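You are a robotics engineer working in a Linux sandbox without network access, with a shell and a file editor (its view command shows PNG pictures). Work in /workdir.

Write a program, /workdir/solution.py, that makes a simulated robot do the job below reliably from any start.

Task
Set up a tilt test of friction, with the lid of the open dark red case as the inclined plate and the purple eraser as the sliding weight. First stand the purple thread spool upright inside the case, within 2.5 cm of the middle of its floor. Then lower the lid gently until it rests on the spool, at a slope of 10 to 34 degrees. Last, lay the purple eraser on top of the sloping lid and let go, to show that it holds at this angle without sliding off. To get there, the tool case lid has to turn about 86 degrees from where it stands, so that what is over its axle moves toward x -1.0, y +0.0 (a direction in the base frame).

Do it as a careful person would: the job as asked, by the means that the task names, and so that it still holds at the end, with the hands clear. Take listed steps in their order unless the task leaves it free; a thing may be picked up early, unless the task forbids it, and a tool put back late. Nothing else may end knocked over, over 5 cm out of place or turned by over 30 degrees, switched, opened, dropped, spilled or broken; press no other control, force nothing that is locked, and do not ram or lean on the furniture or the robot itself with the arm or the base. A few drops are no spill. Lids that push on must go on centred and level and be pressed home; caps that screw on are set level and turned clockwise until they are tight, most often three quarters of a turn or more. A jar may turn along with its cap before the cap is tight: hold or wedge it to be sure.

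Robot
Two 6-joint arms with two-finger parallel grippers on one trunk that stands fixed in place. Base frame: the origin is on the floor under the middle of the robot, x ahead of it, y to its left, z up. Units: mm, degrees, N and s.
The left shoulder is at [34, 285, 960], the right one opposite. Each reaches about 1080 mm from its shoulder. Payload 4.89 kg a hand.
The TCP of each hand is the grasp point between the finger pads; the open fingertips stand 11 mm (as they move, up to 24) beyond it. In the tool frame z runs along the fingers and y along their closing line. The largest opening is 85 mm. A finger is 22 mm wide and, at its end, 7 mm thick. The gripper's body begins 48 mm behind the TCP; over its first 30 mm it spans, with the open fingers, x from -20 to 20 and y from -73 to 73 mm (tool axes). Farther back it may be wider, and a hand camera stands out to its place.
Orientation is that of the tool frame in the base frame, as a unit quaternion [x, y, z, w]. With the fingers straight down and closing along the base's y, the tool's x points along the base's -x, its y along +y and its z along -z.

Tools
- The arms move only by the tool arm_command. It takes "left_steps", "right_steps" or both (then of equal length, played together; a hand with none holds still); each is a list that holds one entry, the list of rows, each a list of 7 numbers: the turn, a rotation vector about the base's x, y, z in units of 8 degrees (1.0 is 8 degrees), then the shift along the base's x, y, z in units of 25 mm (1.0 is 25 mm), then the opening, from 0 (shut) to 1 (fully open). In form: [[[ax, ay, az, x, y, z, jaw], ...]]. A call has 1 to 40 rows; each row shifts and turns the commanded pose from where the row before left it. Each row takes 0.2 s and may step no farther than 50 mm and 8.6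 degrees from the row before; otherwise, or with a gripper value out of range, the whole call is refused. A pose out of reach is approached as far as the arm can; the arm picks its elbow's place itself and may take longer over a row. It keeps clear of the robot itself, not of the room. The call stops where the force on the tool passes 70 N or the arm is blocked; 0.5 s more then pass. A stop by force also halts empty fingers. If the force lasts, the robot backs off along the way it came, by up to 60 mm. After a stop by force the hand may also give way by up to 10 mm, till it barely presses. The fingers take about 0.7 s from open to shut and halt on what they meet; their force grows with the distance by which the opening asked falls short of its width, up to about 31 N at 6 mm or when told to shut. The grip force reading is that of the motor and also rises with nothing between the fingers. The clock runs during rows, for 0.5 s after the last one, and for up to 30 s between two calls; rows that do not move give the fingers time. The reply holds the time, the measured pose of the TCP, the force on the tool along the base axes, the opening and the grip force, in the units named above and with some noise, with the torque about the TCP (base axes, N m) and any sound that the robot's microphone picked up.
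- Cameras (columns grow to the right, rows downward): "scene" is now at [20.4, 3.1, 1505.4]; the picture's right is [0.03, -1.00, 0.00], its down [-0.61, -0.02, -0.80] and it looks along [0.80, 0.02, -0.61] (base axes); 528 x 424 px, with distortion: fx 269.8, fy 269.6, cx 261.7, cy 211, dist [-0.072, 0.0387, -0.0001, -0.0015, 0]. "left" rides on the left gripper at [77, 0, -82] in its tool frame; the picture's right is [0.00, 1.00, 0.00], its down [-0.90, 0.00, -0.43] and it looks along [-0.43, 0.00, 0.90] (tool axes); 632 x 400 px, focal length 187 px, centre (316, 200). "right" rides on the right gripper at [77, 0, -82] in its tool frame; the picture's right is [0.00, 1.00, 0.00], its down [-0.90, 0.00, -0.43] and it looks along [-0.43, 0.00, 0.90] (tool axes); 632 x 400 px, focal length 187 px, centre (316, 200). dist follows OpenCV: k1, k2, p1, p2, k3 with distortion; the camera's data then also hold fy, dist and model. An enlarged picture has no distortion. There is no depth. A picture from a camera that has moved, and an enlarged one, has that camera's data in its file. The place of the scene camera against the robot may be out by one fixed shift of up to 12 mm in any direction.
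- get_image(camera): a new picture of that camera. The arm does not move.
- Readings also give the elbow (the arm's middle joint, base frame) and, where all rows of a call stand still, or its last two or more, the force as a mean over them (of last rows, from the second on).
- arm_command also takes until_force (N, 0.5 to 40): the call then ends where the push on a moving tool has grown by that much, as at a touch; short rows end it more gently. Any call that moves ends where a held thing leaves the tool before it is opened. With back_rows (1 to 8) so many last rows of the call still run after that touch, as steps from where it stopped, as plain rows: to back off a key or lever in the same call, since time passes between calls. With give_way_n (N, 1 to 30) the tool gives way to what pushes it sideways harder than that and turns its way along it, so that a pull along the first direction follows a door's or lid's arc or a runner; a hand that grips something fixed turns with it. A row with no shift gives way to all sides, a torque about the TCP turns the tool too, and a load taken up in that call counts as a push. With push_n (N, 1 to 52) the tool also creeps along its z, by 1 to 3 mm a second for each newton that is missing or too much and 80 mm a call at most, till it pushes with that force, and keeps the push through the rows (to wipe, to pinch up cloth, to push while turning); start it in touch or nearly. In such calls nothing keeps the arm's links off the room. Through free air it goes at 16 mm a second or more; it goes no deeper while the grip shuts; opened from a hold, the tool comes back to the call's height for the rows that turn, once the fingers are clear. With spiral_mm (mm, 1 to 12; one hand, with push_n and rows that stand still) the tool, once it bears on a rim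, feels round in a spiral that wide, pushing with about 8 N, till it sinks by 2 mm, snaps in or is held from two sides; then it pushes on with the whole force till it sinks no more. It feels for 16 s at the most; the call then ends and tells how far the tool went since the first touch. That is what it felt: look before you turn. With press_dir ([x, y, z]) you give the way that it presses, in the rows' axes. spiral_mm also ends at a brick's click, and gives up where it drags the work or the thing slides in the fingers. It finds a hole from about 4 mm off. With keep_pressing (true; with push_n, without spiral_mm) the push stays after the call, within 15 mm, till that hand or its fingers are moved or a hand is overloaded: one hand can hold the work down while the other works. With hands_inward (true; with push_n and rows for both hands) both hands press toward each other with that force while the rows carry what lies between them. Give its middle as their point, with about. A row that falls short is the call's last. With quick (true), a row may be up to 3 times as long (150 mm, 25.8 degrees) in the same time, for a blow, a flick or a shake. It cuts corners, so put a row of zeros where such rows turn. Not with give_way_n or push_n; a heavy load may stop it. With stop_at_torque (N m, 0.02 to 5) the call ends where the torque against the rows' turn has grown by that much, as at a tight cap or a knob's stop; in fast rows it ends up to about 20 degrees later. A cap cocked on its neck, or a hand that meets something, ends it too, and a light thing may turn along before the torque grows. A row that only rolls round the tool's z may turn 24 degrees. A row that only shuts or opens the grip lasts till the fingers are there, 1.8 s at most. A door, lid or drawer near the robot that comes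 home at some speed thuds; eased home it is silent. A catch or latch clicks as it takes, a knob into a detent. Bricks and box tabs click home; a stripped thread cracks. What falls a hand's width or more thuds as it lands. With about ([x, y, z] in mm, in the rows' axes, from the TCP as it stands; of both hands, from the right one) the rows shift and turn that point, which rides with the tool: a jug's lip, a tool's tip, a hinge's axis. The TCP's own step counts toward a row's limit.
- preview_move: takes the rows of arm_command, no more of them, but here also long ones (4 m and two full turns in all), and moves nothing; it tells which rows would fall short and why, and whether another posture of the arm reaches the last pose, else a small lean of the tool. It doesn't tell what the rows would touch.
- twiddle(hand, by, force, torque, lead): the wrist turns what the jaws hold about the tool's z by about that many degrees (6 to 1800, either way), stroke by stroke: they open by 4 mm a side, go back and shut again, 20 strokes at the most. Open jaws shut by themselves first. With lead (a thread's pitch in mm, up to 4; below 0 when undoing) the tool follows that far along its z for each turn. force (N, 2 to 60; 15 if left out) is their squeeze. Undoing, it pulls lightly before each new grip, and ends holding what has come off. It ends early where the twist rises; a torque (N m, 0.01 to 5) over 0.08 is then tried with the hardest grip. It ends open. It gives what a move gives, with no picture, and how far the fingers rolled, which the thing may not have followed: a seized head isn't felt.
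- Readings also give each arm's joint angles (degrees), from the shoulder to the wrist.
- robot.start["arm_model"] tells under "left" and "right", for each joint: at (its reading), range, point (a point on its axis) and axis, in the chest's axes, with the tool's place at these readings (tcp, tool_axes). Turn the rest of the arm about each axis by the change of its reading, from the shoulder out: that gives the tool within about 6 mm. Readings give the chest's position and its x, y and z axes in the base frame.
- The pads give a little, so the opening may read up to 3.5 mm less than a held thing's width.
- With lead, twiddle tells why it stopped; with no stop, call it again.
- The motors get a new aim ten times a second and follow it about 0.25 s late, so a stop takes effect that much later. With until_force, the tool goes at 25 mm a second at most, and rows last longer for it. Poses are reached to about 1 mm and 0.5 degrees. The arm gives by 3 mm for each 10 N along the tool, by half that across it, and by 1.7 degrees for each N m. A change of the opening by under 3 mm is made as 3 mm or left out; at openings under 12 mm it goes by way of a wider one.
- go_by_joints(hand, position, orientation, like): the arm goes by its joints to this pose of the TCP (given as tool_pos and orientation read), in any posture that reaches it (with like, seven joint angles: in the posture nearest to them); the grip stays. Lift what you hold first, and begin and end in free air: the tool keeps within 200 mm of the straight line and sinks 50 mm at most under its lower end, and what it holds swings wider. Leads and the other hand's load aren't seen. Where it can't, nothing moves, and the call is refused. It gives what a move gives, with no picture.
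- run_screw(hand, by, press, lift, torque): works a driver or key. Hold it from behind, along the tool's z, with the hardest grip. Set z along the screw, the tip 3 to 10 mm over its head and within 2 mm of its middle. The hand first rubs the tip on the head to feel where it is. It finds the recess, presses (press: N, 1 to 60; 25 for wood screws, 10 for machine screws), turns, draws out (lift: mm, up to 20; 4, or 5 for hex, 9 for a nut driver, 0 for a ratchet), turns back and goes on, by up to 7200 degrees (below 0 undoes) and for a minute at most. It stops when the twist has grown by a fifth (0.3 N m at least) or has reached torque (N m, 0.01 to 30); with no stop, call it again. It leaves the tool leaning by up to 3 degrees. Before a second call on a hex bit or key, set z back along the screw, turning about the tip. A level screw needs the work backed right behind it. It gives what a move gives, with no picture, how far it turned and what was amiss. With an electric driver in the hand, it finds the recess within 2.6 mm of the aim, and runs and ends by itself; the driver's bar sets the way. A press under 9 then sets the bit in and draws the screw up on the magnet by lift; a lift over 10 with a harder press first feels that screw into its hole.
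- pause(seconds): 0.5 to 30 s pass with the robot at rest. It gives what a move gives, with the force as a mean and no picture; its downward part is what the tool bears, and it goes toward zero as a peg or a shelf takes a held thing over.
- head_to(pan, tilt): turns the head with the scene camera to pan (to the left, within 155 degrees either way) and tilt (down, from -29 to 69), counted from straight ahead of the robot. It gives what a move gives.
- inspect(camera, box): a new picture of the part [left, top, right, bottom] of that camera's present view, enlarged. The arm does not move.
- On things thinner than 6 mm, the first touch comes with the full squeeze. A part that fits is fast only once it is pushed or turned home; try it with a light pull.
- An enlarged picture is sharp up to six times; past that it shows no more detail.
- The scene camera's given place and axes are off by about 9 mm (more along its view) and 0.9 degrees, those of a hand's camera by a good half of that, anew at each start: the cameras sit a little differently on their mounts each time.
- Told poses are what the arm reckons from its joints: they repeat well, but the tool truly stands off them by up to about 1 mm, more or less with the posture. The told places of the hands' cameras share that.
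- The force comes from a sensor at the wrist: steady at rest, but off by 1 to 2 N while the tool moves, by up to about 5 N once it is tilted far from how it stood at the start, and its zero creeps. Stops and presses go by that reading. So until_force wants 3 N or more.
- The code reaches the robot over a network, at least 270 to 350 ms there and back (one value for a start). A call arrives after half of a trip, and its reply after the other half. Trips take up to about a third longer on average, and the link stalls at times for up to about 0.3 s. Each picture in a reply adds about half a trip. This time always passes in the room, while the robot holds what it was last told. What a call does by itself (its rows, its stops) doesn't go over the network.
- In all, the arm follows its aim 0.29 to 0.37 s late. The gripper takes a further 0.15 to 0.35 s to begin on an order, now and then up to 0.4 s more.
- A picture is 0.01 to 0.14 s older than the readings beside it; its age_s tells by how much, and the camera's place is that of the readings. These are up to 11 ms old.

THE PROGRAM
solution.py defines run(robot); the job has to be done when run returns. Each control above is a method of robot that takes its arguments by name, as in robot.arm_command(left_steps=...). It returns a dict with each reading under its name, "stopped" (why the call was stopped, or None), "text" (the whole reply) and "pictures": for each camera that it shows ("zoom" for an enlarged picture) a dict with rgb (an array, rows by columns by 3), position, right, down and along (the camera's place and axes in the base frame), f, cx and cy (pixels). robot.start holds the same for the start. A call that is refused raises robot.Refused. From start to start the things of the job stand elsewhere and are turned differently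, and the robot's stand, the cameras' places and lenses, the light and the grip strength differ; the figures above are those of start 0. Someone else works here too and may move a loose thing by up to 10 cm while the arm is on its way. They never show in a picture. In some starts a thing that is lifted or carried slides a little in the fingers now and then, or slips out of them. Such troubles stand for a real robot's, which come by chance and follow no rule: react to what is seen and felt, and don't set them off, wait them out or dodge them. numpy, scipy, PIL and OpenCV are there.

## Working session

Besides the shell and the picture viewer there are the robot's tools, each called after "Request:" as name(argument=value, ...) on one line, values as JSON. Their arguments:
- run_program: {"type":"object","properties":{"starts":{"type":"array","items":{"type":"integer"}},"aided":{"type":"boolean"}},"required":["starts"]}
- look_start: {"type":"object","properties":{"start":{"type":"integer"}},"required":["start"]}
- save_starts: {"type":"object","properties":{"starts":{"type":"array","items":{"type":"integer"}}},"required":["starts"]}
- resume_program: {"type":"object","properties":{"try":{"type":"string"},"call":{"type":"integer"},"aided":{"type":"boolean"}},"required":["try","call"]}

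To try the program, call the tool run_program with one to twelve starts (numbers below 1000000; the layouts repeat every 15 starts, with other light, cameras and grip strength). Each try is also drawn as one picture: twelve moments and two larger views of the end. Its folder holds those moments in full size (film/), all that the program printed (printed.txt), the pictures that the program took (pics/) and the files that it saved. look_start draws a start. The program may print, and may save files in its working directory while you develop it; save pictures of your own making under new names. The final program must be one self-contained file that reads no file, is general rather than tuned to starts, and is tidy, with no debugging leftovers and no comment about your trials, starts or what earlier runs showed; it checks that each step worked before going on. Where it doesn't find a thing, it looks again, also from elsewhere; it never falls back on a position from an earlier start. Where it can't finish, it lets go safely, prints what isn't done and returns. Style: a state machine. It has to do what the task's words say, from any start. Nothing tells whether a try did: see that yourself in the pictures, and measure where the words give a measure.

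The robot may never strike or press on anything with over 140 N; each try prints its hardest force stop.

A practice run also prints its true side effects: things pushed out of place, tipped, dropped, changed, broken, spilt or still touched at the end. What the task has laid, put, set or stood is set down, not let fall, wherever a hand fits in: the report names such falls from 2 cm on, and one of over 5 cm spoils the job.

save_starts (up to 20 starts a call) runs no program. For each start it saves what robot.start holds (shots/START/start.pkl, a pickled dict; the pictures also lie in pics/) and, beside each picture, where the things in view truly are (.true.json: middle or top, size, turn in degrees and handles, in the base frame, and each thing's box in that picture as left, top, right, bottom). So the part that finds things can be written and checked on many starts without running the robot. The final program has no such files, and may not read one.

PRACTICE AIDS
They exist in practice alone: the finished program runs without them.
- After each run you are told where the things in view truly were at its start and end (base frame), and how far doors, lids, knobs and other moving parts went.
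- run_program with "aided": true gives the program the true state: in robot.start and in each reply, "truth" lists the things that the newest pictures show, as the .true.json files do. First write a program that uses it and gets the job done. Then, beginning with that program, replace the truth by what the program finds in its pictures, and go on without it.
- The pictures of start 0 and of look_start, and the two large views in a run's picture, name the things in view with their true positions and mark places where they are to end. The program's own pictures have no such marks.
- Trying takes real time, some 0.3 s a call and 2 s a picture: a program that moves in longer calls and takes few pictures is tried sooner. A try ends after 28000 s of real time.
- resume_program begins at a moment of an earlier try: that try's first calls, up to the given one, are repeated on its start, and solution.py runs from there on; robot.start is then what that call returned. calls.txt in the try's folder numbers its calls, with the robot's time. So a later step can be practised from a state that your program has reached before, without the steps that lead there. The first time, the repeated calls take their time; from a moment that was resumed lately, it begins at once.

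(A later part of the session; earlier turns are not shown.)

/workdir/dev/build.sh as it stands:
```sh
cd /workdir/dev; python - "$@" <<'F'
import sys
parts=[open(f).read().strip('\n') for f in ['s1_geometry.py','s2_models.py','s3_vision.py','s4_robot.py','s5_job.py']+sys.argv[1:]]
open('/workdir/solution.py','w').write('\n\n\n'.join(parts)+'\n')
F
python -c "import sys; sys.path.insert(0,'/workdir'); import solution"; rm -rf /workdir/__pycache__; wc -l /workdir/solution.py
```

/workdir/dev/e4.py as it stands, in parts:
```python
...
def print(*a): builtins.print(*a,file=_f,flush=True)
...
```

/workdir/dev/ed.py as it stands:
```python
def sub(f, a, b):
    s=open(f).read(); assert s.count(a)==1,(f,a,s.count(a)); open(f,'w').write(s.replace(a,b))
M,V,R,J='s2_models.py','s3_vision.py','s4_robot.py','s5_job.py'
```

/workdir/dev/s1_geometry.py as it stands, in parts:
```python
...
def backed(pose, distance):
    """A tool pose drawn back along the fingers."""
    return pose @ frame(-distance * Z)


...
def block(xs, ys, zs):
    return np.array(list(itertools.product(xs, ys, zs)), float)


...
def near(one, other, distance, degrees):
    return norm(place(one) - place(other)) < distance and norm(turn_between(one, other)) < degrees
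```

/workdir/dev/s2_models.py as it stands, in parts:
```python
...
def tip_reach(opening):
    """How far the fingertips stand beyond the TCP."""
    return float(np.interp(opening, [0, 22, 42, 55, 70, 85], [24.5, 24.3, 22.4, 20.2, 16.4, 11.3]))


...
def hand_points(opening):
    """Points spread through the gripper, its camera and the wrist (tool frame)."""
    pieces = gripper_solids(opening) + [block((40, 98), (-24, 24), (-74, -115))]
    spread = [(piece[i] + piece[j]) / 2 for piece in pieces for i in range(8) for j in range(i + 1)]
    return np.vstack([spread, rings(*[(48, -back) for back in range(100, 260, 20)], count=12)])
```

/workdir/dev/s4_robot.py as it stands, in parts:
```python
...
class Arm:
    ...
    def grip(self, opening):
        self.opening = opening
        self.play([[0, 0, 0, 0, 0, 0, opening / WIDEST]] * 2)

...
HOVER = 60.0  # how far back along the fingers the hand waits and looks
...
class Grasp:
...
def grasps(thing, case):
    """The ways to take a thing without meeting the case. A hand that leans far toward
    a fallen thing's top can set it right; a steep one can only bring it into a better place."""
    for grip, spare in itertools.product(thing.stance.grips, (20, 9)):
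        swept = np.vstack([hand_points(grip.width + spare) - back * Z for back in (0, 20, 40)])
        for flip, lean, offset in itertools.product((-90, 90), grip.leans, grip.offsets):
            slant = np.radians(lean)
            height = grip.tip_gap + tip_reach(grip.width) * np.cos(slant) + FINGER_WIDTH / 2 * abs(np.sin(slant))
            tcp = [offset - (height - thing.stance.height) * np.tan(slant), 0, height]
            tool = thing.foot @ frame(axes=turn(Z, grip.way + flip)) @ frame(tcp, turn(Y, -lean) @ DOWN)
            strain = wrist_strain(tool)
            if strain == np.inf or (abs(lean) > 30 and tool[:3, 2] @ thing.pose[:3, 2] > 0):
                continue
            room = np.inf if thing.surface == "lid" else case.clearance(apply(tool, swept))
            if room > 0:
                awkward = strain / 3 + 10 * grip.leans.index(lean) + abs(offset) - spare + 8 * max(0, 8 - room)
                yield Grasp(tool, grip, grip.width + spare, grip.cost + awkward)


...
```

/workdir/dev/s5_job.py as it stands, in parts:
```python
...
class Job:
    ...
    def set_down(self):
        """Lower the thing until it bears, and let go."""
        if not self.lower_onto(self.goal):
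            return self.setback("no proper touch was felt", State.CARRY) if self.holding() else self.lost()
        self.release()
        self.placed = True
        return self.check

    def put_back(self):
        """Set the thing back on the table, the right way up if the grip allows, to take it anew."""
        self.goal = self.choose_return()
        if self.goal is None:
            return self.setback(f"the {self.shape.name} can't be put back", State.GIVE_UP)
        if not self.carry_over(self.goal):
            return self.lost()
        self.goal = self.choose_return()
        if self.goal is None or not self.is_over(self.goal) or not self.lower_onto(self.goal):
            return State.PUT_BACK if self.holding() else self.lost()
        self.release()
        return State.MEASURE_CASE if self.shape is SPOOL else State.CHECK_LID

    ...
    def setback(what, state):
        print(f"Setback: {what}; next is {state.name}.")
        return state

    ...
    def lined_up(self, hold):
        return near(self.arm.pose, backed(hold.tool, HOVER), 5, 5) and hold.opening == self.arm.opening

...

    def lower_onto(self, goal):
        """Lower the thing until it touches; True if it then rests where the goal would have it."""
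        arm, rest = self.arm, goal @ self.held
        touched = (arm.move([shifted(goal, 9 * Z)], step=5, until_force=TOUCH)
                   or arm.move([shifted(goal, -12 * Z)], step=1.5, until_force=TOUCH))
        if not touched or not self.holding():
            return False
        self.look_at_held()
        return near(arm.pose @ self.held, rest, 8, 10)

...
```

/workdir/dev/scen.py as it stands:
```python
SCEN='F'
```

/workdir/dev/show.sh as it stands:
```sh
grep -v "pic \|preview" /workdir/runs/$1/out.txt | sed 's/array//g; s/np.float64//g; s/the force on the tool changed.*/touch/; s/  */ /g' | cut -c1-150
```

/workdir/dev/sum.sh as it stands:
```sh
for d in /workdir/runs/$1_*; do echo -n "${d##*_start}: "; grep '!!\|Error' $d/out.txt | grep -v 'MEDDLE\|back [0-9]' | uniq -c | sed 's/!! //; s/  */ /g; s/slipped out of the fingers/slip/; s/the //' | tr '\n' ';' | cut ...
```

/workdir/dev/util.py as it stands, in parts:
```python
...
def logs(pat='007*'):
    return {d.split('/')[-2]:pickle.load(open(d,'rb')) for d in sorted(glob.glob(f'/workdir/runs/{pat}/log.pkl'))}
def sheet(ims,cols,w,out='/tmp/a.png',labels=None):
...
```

View /tmp/a.png

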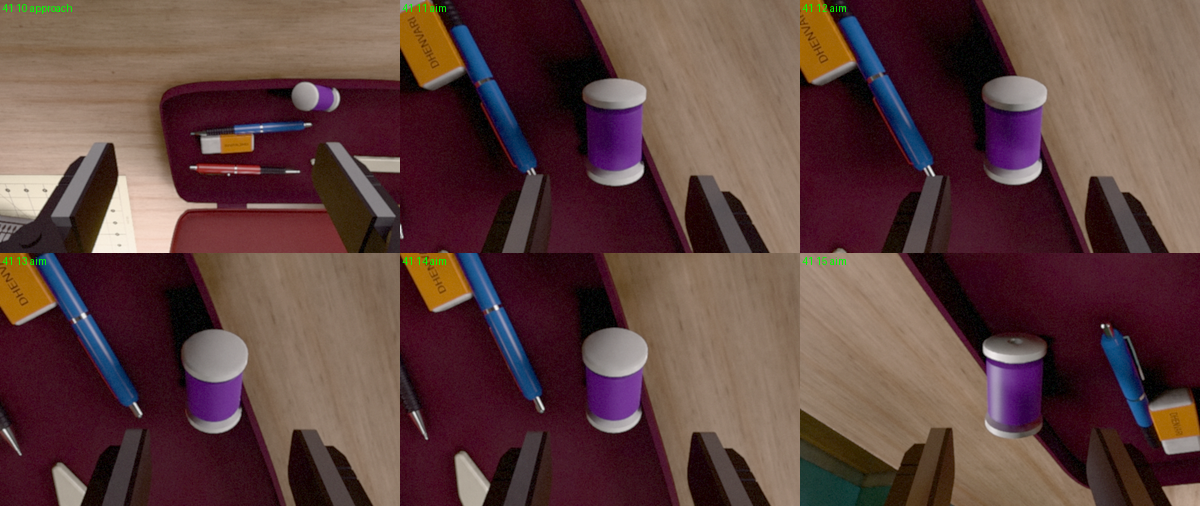

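```bash
cd /workdir; for d in runs/01[12457]_* runs/016_*; do grep -v 'pic \|preview' $d/out.txt | awk -v d=${d#runs/} '/^[A-Z_]+$/{if($0=="PUT_BACK" && st=="GRASP"){p=prev; getline; print d, p, "=>", $0; st="PUT_BACK"} else st=$0} {prev=$0}' | sed 's/  */ /g; s/right 2 t [0-9.]* \[[-0-9.]*, [-0-9.]*,//; s/=> \(right\|left\) \([0-9]*\) .* w /=> \2 rows w /' | cut -c1-120; done; cd dev;  python -c "
from util import *
import glob
L=logs('017_start43')['017_start43']+logs('017_start46')['017_start46']+logs('017_start47')['017_start47']+logs('014_start30')['014_start30']
n=[i for i,e in enumerate(L) if e['tag']=='put_back'][::2]
sheet([(255*(L[k]['pic']['rgb']/255.)**.6).astype('uint8') for k in n],3,400,labels=[L[k]['read']['right_grip_width'] for k in n])"
```

```text
012_start30  789.0] F [2.4, -0.8, 0.8] w 27.3 => 22 rows w 27.3 
012_start32  785.6] F [0.8, -1.7, 2.3] w 27.6 => 21 rows w 27.6 
012_start33  785.4] F [-2.2, -0.8, 1.0] w 27.5 => 18 rows w 0.0 stopped in row 6 (right hand): the held thing left the t
012_start33  785.4] F [-1.0, 0.0, 1.9] w 27.5 => 19 rows w 27.5 
012_start37  790.5] F [-0.3, 1.5, 3.1] w 16.8 => 28 rows w 16.8 
014_start30  788.5] F [2.4, -0.4, 0.8] w 27.3 => 22 rows w 27.3 
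014_start32  786.7] F [0.7, -1.7, 2.1] w 27.6 => 21 rows w 27.2 
014_start33  785.3] F [-2.3, -0.6, 0.1] w 27.2 => 18 rows w 27.2 
014_start37  789.5] F [-0.4, 0.8, 0.6] w 16.8 => 29 rows w 0.0 stopped in row 9 (right hand): the held thing left the to
014_start37  787.3] F [-0.8, -0.9, 0.8] w 27.1 => 15 rows w 27.1 
015_start30  791.9] F [2.5, -0.8, 1.8] w 27.3 => 24 rows w 27.3 
015_start30 left 2 t 255.7 [672.4, 314.0, 787.3] F [-2.6, 2.2, 1.6] w 62.1 => 28 rows w 62.1 
015_start34  792.9] F [-0.6, 0.5, 1.9] w 16.3 => 40 rows w 16.3 
015_start34 left 2 t 278.2 [563.3, 308.4, 784.3] F [0.0, -0.1, 0.5] w 62.3 => 27 rows w 62.3 
017_start40  800.3] F [-0.4, -0.8, 0.3] w 16.8 => 30 rows w 16.3 
017_start41  794.8] F [-1.4, 0.2, 1.2] w 20.8 => 34 rows w 16.3 
017_start43  795.3] F [0.2, -0.1, 0.2] w 45.6 => 17 rows w 45.2 
017_start43  788.4] F [0.2, -1.1, 2.0] w 16.8 => 26 rows w 0.0 stopped in row 9 (right hand): the held thing left the to
017_start43  788.2] F [0.6, -1.6, 2.2] w 16.4 => 25 rows w 16.4 
017_start46  790.7] F [-0.5, -1.7, 2.7] w 16.7 => 29 rows w 16.7 
017_start47  786.3] F [1.6, 0.6, -0.2] w 27.7 => 22 rows w 27.7 
016_start32  793.0] F [-0.5, 2.4, 2.1] w 24.9 => 37 rows w 16.7 
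016_start43  788.2] F [1.9, -1.4, 1.7] w 16.8 => 22 rows w 0.0 stopped in row 9 (right hand): the held thing left the to
016_start44  788.8] F [0.1, -0.9, 1.1] w 43.2 => 21 rows w 42.8 
016_start44  788.1] F [-0.2, -0.3, 3.3] w 16.5 => 30 rows w 16.5 
```

View /tmp/a.png

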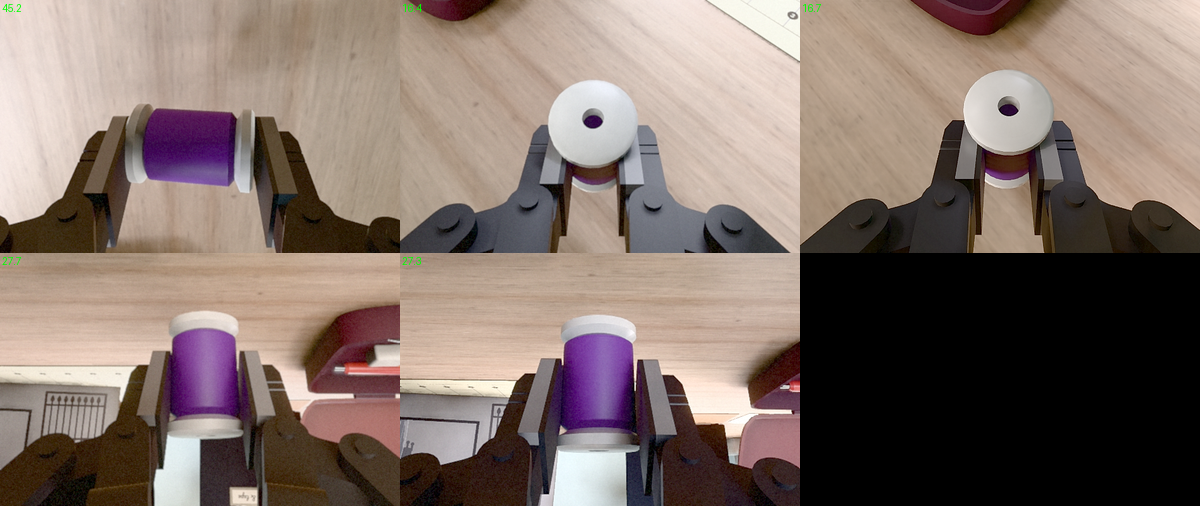

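```bash
cd /workdir/dev; python - <<'F'
from ed import *
s=open(M).read()
s+='''

def jaw_points(opening):
    """Points spread through the room that the pads sweep as they shut (tool frame)."""
    return block((-9, 0, 9), np.linspace(-opening / 2, opening / 2, 30), [tip_reach(opening / 2)])
'''
open(M,'w').write(s)
sub(M,'''def jaw_points(opening):
    """Points spread through the room that the pads sweep as they shut (tool frame)."""
    return block((-9, 0, 9), np.linspace(-opening / 2, opening / 2, 30), [tip_reach(opening / 2)])''','''def jaw_points(opening, width):
    """Points spread between the fingertips as they shut from an opening to a width (tool frame)."""
    return block((-10, 0, 10), np.linspace(-opening / 2, opening / 2, 30), [tip_reach(width)])''')
sub(R,'''        swept = np.vstack([hand_points(grip.width + spare) - back * Z for back in (0, 20, 40)])
''','''        opening = grip.width + spare
        swept = np.vstack([hand_points(opening) - back * Z for back in (0, 20, 40)] + [jaw_points(opening, grip.width)])
''')
sub(R,'Grasp(tool, grip, grip.width + spare,','Grasp(tool, grip, opening,')
sub(J,'''        return near(self.arm.pose, backed(hold.tool, HOVER), 5, 5) and hold.opening == self.arm.opening''','''        slack = 12 if self.thing.slanted else 5
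        return near(self.arm.pose, backed(hold.tool, HOVER), slack, slack) and hold.opening == self.arm.opening''')
sub(J,'''    def lower_onto(self, goal):
        """Lower the thing until it touches; True if it then rests where the goal would have it."""''','''    def lower_onto(self, goal, slack):
        """Lower the thing until it touches; True if it then rests as the goal would have it, within some slack."""''')
sub(J,'rest, 8, 10)','rest, slack, 1.25 * slack)')
sub(J,'''        if not self.lower_onto(self.goal):
            return self.setback(''','''        if not self.lower_onto(self.goal, 8):
            return self.setback(''')
sub(J,'or not self.lower_onto(self.goal):','or not self.lower_onto(self.goal, 16):')
F
bash build.sh tracing.py meddleA.py scen.py
```

```text
1344 /workdir/solution.py
```

Request:
run_program(starts=[41,48,49,50,51], aided=true)

```text
start 41: the program ran to its end; ended at 288 s after 163 calls; force stops 0; side effects: none; picture: runs/018_start41/film.png
truly, at the start (base frame, mm): thread spool middle [567.0, -258.0, 781.0], turned 85.0 degrees; tool case top [728.0, -1.0, 763.0], turned -90.0 degrees; tool case lid middle [854.0, -1.0, 864.0], turned to 108.0 degrees (shut 0.0, open 108.0); eraser middle [630.0, 212.0, 766.0], turned -173.0 degrees; pen middle [685.0, -82.0, 768.0], turned -92.0 degrees; eraser middle [723.0, -107.0, 769.0], turned -85.0 degrees
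truly, at the end (base frame, mm): thread spool middle [735.0, -17.0, 785.0], turned -28.0 degrees; tool case top [728.0, -1.0, 763.0], turned -90.0 degrees; tool case lid middle [730.0, -1.0, 810.0], turned to 11.5 degrees (shut 0.0, open 108.0); eraser middle [733.0, 1.0, 818.0], turned -180.0 degrees; large tulle bow middle [894.0, -425.0, 956.0], its own corners [[885.0, -483.0, 947.0], [893.0, -413.0, 978.0], [890.0, -396.0, 924.0], [900.0, -372.0, 932.0]], 33% lying open; small tulle bow middle [883.0, -515.0, 969.0], its own corners [[877.0, -491.0, 995.0], [878.0, -511.0, 999.0], [874.0, -536.0, 995.0], [879.0, -480.0, 987.0]], 23% lying open
truly, parts that move: tool case lid turns from 0 (shut) to 108 (open) degrees: 108 at the start, 11.4 to 108 on the way, 11.5 at the end; glue gun switch turns from -12 (shut) to 12 (open) degrees: -12 at the start, -12 to -12 on the way, -12 at the end; album cover turns from 0 (shut) to 255 (open) degrees: 24.8 at the start, 24.8 to 24.8 on the way, 24.8 at the end; striped album page turns from 0 (shut) to 255 (open) degrees: 9.2 at the start, 9.2 to 9.2 on the way, 9.2 at the end; flowered album page turns from 0 (shut) to 255 (open) degrees: 9.6 at the start, 9.6 to 9.6 on the way, 9.6 at the end; large tulle bow knot turns from 0 (shut) to 188 (open) degrees: 0 at the start, 0 to 0 on the way, 0 at the end; dotted album page turns from 0 (shut) to 255 (open) degrees: 2.8 at the start, 2.8 to 2.8 on the way, 2.8 at the end; desk lamp head turns from 0 (shut) to 50 (open) degrees: 0 at the start, 0 to 0 on the way, 0 at the end
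Done: the eraser holds on the lid at 12 degrees.

start 48: the program ran to its end; ended at 243 s after 132 calls; force stops 0; side effects: none; picture: runs/018_start48/film.png
truly, at the start (base frame, mm): thread spool middle [603.0, -320.0, 781.0], turned -98.0 degrees; tool case top [778.0, -51.0, 763.0], turned -90.0 degrees; tool case lid middle [904.0, -51.0, 864.0], turned to 108.0 degrees (shut 0.0, open 108.0); eraser middle [585.0, 208.0, 766.0], turned -63.0 degrees; large tulle bow middle [944.0, -475.0, 956.0], its own corners [[935.0, -533.0, 947.0], [943.0, -463.0, 978.0], [940.0, -446.0, 924.0], [950.0, -422.0, 932.0]], 33% lying open; small tulle bow middle [933.0, -565.0, 969.0], its own corners [[927.0, -541.0, 995.0], [928.0, -561.0, 999.0], [924.0, -586.0, 995.0], [929.0, -530.0, 987.0]], 23% lying open; album cover middle [929.0, -520.0, 860.0], turned to 24.8 degrees (shut 0.0, open 255.0)
truly, at the end (base frame, mm): thread spool middle [786.0, -64.0, 784.0], turned -79.0 degrees; tool case top [778.0, -51.0, 763.0], turned -90.0 degrees; tool case lid middle [780.0, -51.0, 810.0], turned to 11.5 degrees (shut 0.0, open 108.0); eraser middle [784.0, -49.0, 818.0], turned 0.0 degrees; large tulle bow middle [944.0, -475.0, 956.0], its own corners [[935.0, -533.0, 947.0], [943.0, -463.0, 978.0], [940.0, -446.0, 924.0], [950.0, -422.0, 932.0]], 33% lying open; small tulle bow middle [933.0, -565.0, 969.0], its own corners [[927.0, -541.0, 995.0], [928.0, -561.0, 999.0], [924.0, -586.0, 995.0], [929.0, -530.0, 987.0]], 23% lying open
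truly, parts that move: tool case lid turns from 0 (shut) to 108 (open) degrees: 108 at the start, 11.4 to 108 on the way, 11.5 at the end; album cover turns from 0 (shut) to 255 (open) degrees: 24.8 at the start, 24.8 to 24.8 on the way, 24.8 at the end; glue gun switch turns from -12 (shut) to 12 (open) degrees: -12 at the start, -12 to -12 on the way, -12 at the end; striped album page turns from 0 (shut) to 255 (open) degrees: 9.2 at the start, 9.2 to 9.2 on the way, 9.2 at the end; flowered album page turns from 0 (shut) to 255 (open) degrees: 9.6 at the start, 9.6 to 9.6 on the way, 9.6 at the end; large tulle bow knot turns from 0 (shut) to 188 (open) degrees: 0 at the start, 0 to 0 on the way, 0 at the end; dotted album page turns from 0 (shut) to 255 (open) degrees: 2.8 at the start, 2.8 to 2.8 on the way, 2.8 at the end; desk lamp head turns from 0 (shut) to 50 (open) degrees: 0 at the start, 0 to 0 on the way, 0 at the end
Done: the eraser holds on the lid at 12 degrees.

start 49: the program ran to its end; ended at 187 s after 102 calls; force stops 0; side effects: none; picture: runs/018_start49/film.png
truly, at the start (base frame, mm): thread spool middle [622.0, -254.0, 781.0], turned -179.0 degrees; tool case top [728.0, -1.0, 763.0], turned -90.0 degrees; tool case lid middle [854.0, -1.0, 864.0], turned to 108.0 degrees (shut 0.0, open 108.0); eraser middle [545.0, 201.0, 766.0], turned 176.0 degrees; bone folder middle [758.0, 76.0, 766.0], turned -92.0 degrees; tool case middle [730.0, 0.0, 773.0], turned -90.0 degrees; pen middle [685.0, -82.0, 768.0], turned -92.0 degrees
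truly, at the end (base frame, mm): thread spool middle [737.0, -15.0, 784.0], turned -153.0 degrees; tool case top [728.0, -1.0, 763.0], turned -90.0 degrees; tool case lid middle [730.0, -1.0, 811.0], turned to 11.7 degrees (shut 0.0, open 108.0); eraser middle [733.0, -2.0, 819.0], turned -180.0 degrees; large tulle bow middle [894.0, -425.0, 956.0], its own corners [[885.0, -483.0, 947.0], [893.0, -413.0, 978.0], [890.0, -396.0, 924.0], [900.0, -372.0, 932.0]], 33% lying open; window frame middle [804.0, 305.0, 761.0], turned -93.0 degrees; powdered tag middle [788.0, 465.0, 761.0], turned -4.0 degrees; small tulle bow middle [883.0, -515.0, 969.0], its own corners [[877.0, -491.0, 995.0], [878.0, -511.0, 999.0], [874.0, -536.0, 995.0], [879.0, -480.0, 987.0]], 23% lying open
truly, parts that move: tool case lid turns from 0 (shut) to 108 (open) degrees: 108 at the start, 11.6 to 108 on the way, 11.7 at the end; glue gun switch turns from -12 (shut) to 12 (open) degrees: -12 at the start, -12 to -12 on the way, -12 at the end; glue gun trigger turns from 0 (shut) to 20 (open) degrees: -0 at the start, -0 to -0 on the way, -0 at the end; album cover turns from 0 (shut) to 255 (open) degrees: 24.8 at the start, 24.8 to 24.8 on the way, 24.8 at the end; striped album page turns from 0 (shut) to 255 (open) degrees: 9.2 at the start, 9.2 to 9.2 on the way, 9.2 at the end; flowered album page turns from 0 (shut) to 255 (open) degrees: 9.6 at the start, 9.6 to 9.6 on the way, 9.6 at the end; large tulle bow knot turns from 0 (shut) to 188 (open) degrees: 0 at the start, 0 to 0 on the way, 0 at the end; dotted album page turns from 0 (shut) to 255 (open) degrees: 2.8 at the start, 2.8 to 2.8 on the way, 2.8 at the end
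Done: the eraser holds on the lid at 12 degrees.

start 50: the program ran to its end; ended at 306 s after 174 calls; force stops 0; side effects: none; picture: runs/018_start50/film.png
truly, at the start (base frame, mm): thread spool middle [610.0, -313.0, 781.0], turned -70.0 degrees; tool case top [778.0, -1.0, 763.0], turned -90.0 degrees; tool case lid middle [904.0, -1.0, 864.0], turned to 108.0 degrees (shut 0.0, open 108.0); eraser middle [626.0, 208.0, 766.0], turned -83.0 degrees; pen middle [735.0, -82.0, 768.0], turned -92.0 degrees; eraser middle [773.0, -107.0, 769.0], turned -85.0 degrees
truly, at the end (base frame, mm): thread spool middle [787.0, -15.0, 784.0], turned -49.0 degrees; tool case top [778.0, -1.0, 763.0], turned -90.0 degrees; tool case lid middle [780.0, -1.0, 810.0], turned to 11.6 degrees (shut 0.0, open 108.0); eraser middle [783.0, 0.0, 819.0], turned 0.0 degrees
truly, parts that move: tool case lid turns from 0 (shut) to 108 (open) degrees: 108 at the start, 11.6 to 108 on the way, 11.6 at the end; glue gun switch turns from -12 (shut) to 12 (open) degrees: -12 at the start, -12 to -12 on the way, -12 at the end; glue gun trigger turns from 0 (shut) to 20 (open) degrees: -0 at the start, -0 to -0 on the way, -0 at the end; album cover turns from 0 (shut) to 255 (open) degrees: 24.8 at the start, 24.8 to 24.8 on the way, 24.8 at the end; striped album page turns from 0 (shut) to 255 (open) degrees: 9.2 at the start, 9.2 to 9.2 on the way, 9.2 at the end; flowered album page turns from 0 (shut) to 255 (open) degrees: 9.6 at the start, 9.6 to 9.6 on the way, 9.6 at the end; dotted album page turns from 0 (shut) to 255 (open) degrees: 2.8 at the start, 2.8 to 2.8 on the way, 2.8 at the end; desk lamp head turns from 0 (shut) to 50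 (open) degrees: 0 at the start, 0 to 0 on the way, 0 at the end
Done: the eraser holds on the lid at 12 degrees.

start 51: the program ran to its end; ended at 274 s after 155 calls; force stops 0; side effects: none; picture: runs/018_start51/film.png
truly, at the start (base frame, mm): thread spool middle [636.0, -303.0, 781.0], turned -144.0 degrees; tool case top [778.0, -51.0, 763.0], turned -90.0 degrees; tool case lid middle [904.0, -51.0, 864.0], turned to 108.0 degrees (shut 0.0, open 108.0); eraser middle [683.0, 211.0, 766.0], turned 61.0 degrees
truly, at the end (base frame, mm): thread spool middle [788.0, -66.0, 784.0], turned -27.0 degrees; tool case top [778.0, -51.0, 763.0], turned -90.0 degrees; tool case lid middle [780.0, -51.0, 811.0], turned to 11.9 degrees (shut 0.0, open 108.0); eraser middle [785.0, -50.0, 819.0], turned 0.0 degrees
truly, parts that move: tool case lid turns from 0 (shut) to 108 (open) degrees: 108 at the start, 11.9 to 108 on the way, 11.9 at the end; glue gun switch turns from -12 (shut) to 12 (open) degrees: -12 at the start, -12 to -12 on the way, -12 at the end; glue gun trigger turns from 0 (shut) to 20 (open) degrees: -0 at the start, -0 to -0 on the way, -0 at the end; album cover turns from 0 (shut) to 255 (open) degrees: 24.8 at the start, 24.8 to 24.8 on the way, 24.8 at the end; striped album page turns from 0 (shut) to 255 (open) degrees: 9.2 at the start, 9.2 to 9.2 on the way, 9.2 at the end; dotted album page turns from 0 (shut) to 255 (open) degrees: 2.8 at the start, 2.8 to 2.8 on the way, 2.8 at the end; flowered album page turns from 0 (shut) to 255 (open) degrees: 9.6 at the start, 9.6 to 9.6 on the way, 9.6 at the end; desk lamp head turns from 0 (shut) to 50 (open) degrees: 0 at the start, 0 to 0 on the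 way, 0 at the end
Done: the eraser holds on the lid at 12 degrees.
```

```bash
cd /workdir; bash dev/sum.sh 018; grep -ih "thud\|heard\|sound" runs/01[0-8]_*/out.txt | sed 's/.*\[\x27//' | cut -c1-100 | sort | uniq -c | head; bash dev/build.sh; python -m pyflakes solution.py 2>&1 | head; awk 'length>120{print FILENAME": "FNR}' solution.py; python - <<'F'
import re,ast
s=open('/workdir/solution.py').read(); t=ast.parse(s); names=set()
for n in ast.walk(t):
    if isinstance(n,(ast.FunctionDef,ast.ClassDef)): names.add(n.name)
    if isinstance(n,ast.Name) and isinstance(n.ctx,ast.Store): names.add(n.id)
    if isinstance(n,ast.Attribute) and isinstance(n.ctx,ast.Store): names.add(n.attr)
    if isinstance(n,ast.alias): names.add(n.asname or n.name)
print([n for n in names if len(re.findall(r'\b'+n+r'\b',s))<2])
F
bash dev/show.sh 018_start49 | sed -n '/^CHECK_SPOOL/,/^FIND/p' | head -24
```

```text
41:  2 spool slip; 1 eraser slip;
48:  1 spool slip; 1 eraser slip;
49:  1 spool slip; 1 eraser slip;
50:  1 spool slip; 1 spool wasn't caught; 1 eraser slip;
51:  1 spool slip; 1 eraser wasn't caught; 1 eraser slip;
1241 /workdir/solution.py
python3.13: No module named pyflakes
['reach_lid', 'approach', 'carry', 'put_back', 'check_lid', 'measure_case', 'aim', 'find', 'check_spool', 'survey', 'check_eraser', 'set_down', 'lower_lid']
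CHECK_SPOOL
 find_things ([(([736.5, -14.5, 784.9]), 'floor', 0, 0, 0.79)], ([738.0, -15.0, 784.0], -153.0, 0, None))
REACH_LID
 right 19 t 84.2 [839.4, -94.5, 972.1] F [0.1, 1.1, 1.2] w 45.2 
 find_things ([(([737.2, -14.7, 784.9]), 'floor', 0, 0, 0.76)], ([738.0, -15.0, 784.0], -153.0, 0, None))
 fit_case (([728.3, -2.8, 760.6, 0.2, 107.4]), ([728.0, -1.0, 763.0], -90.0, None, None), 108.0)
REACH_LID
 right 4 t 87.8 [848.8, -93.8, 966.4] F [-0.4, 0.8, 0.6] w 45.2 
 find_things ([(([737.6, -14.8, 784.9]), 'floor', 0, 0, 0.73)], ([738.0, -15.0, 784.0], -153.0, 0, None))
 fit_case (([728.6, -3. , 760.6, 0.2, 107.5]), ([728.0, -1.0, 763.0], -90.0, None, None), 108.0)
LOWER_LID
 right 10 t 92.1 [866.0, -93.3, 924.2] F [0.1, 0.6, 1.1] w 45.2 
 right 20 t 97.8 [786.5, -94.3, 952.2] F [0.5, 0.6, 0.6] w 24.4 
 right 20 t 102.9 [702.5, -93.3, 918.4] F [0.5, 0.7, 1.3] w 24.4 
 right 20 t 108.0 [652.9, -92.7, 845.9] F [1.8, 1.0, 1.1] w 27.6 
 right 20 t 112.2 [644.9, -93.1, 821.9] F [2.8, 0.9, 3.5] w 28.1 stopped in row 16 (right hand): touch
 right 7 t 114.7 [604.0, -92.9, 845.0] F [2.2, 0.8, 0.5] w 27.2 
CHECK_LID
 right 23 t 120.3 [638.2, -1.0, 951.1] F [0.1, 0.6, 0.3] w 84.8 
 fit_case (([726.9, -0.4, 760.6, -0.1, 11.9]), ([728.0, -1.0, 763.0], -90.0, None, None), 11.8)
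FIND
```

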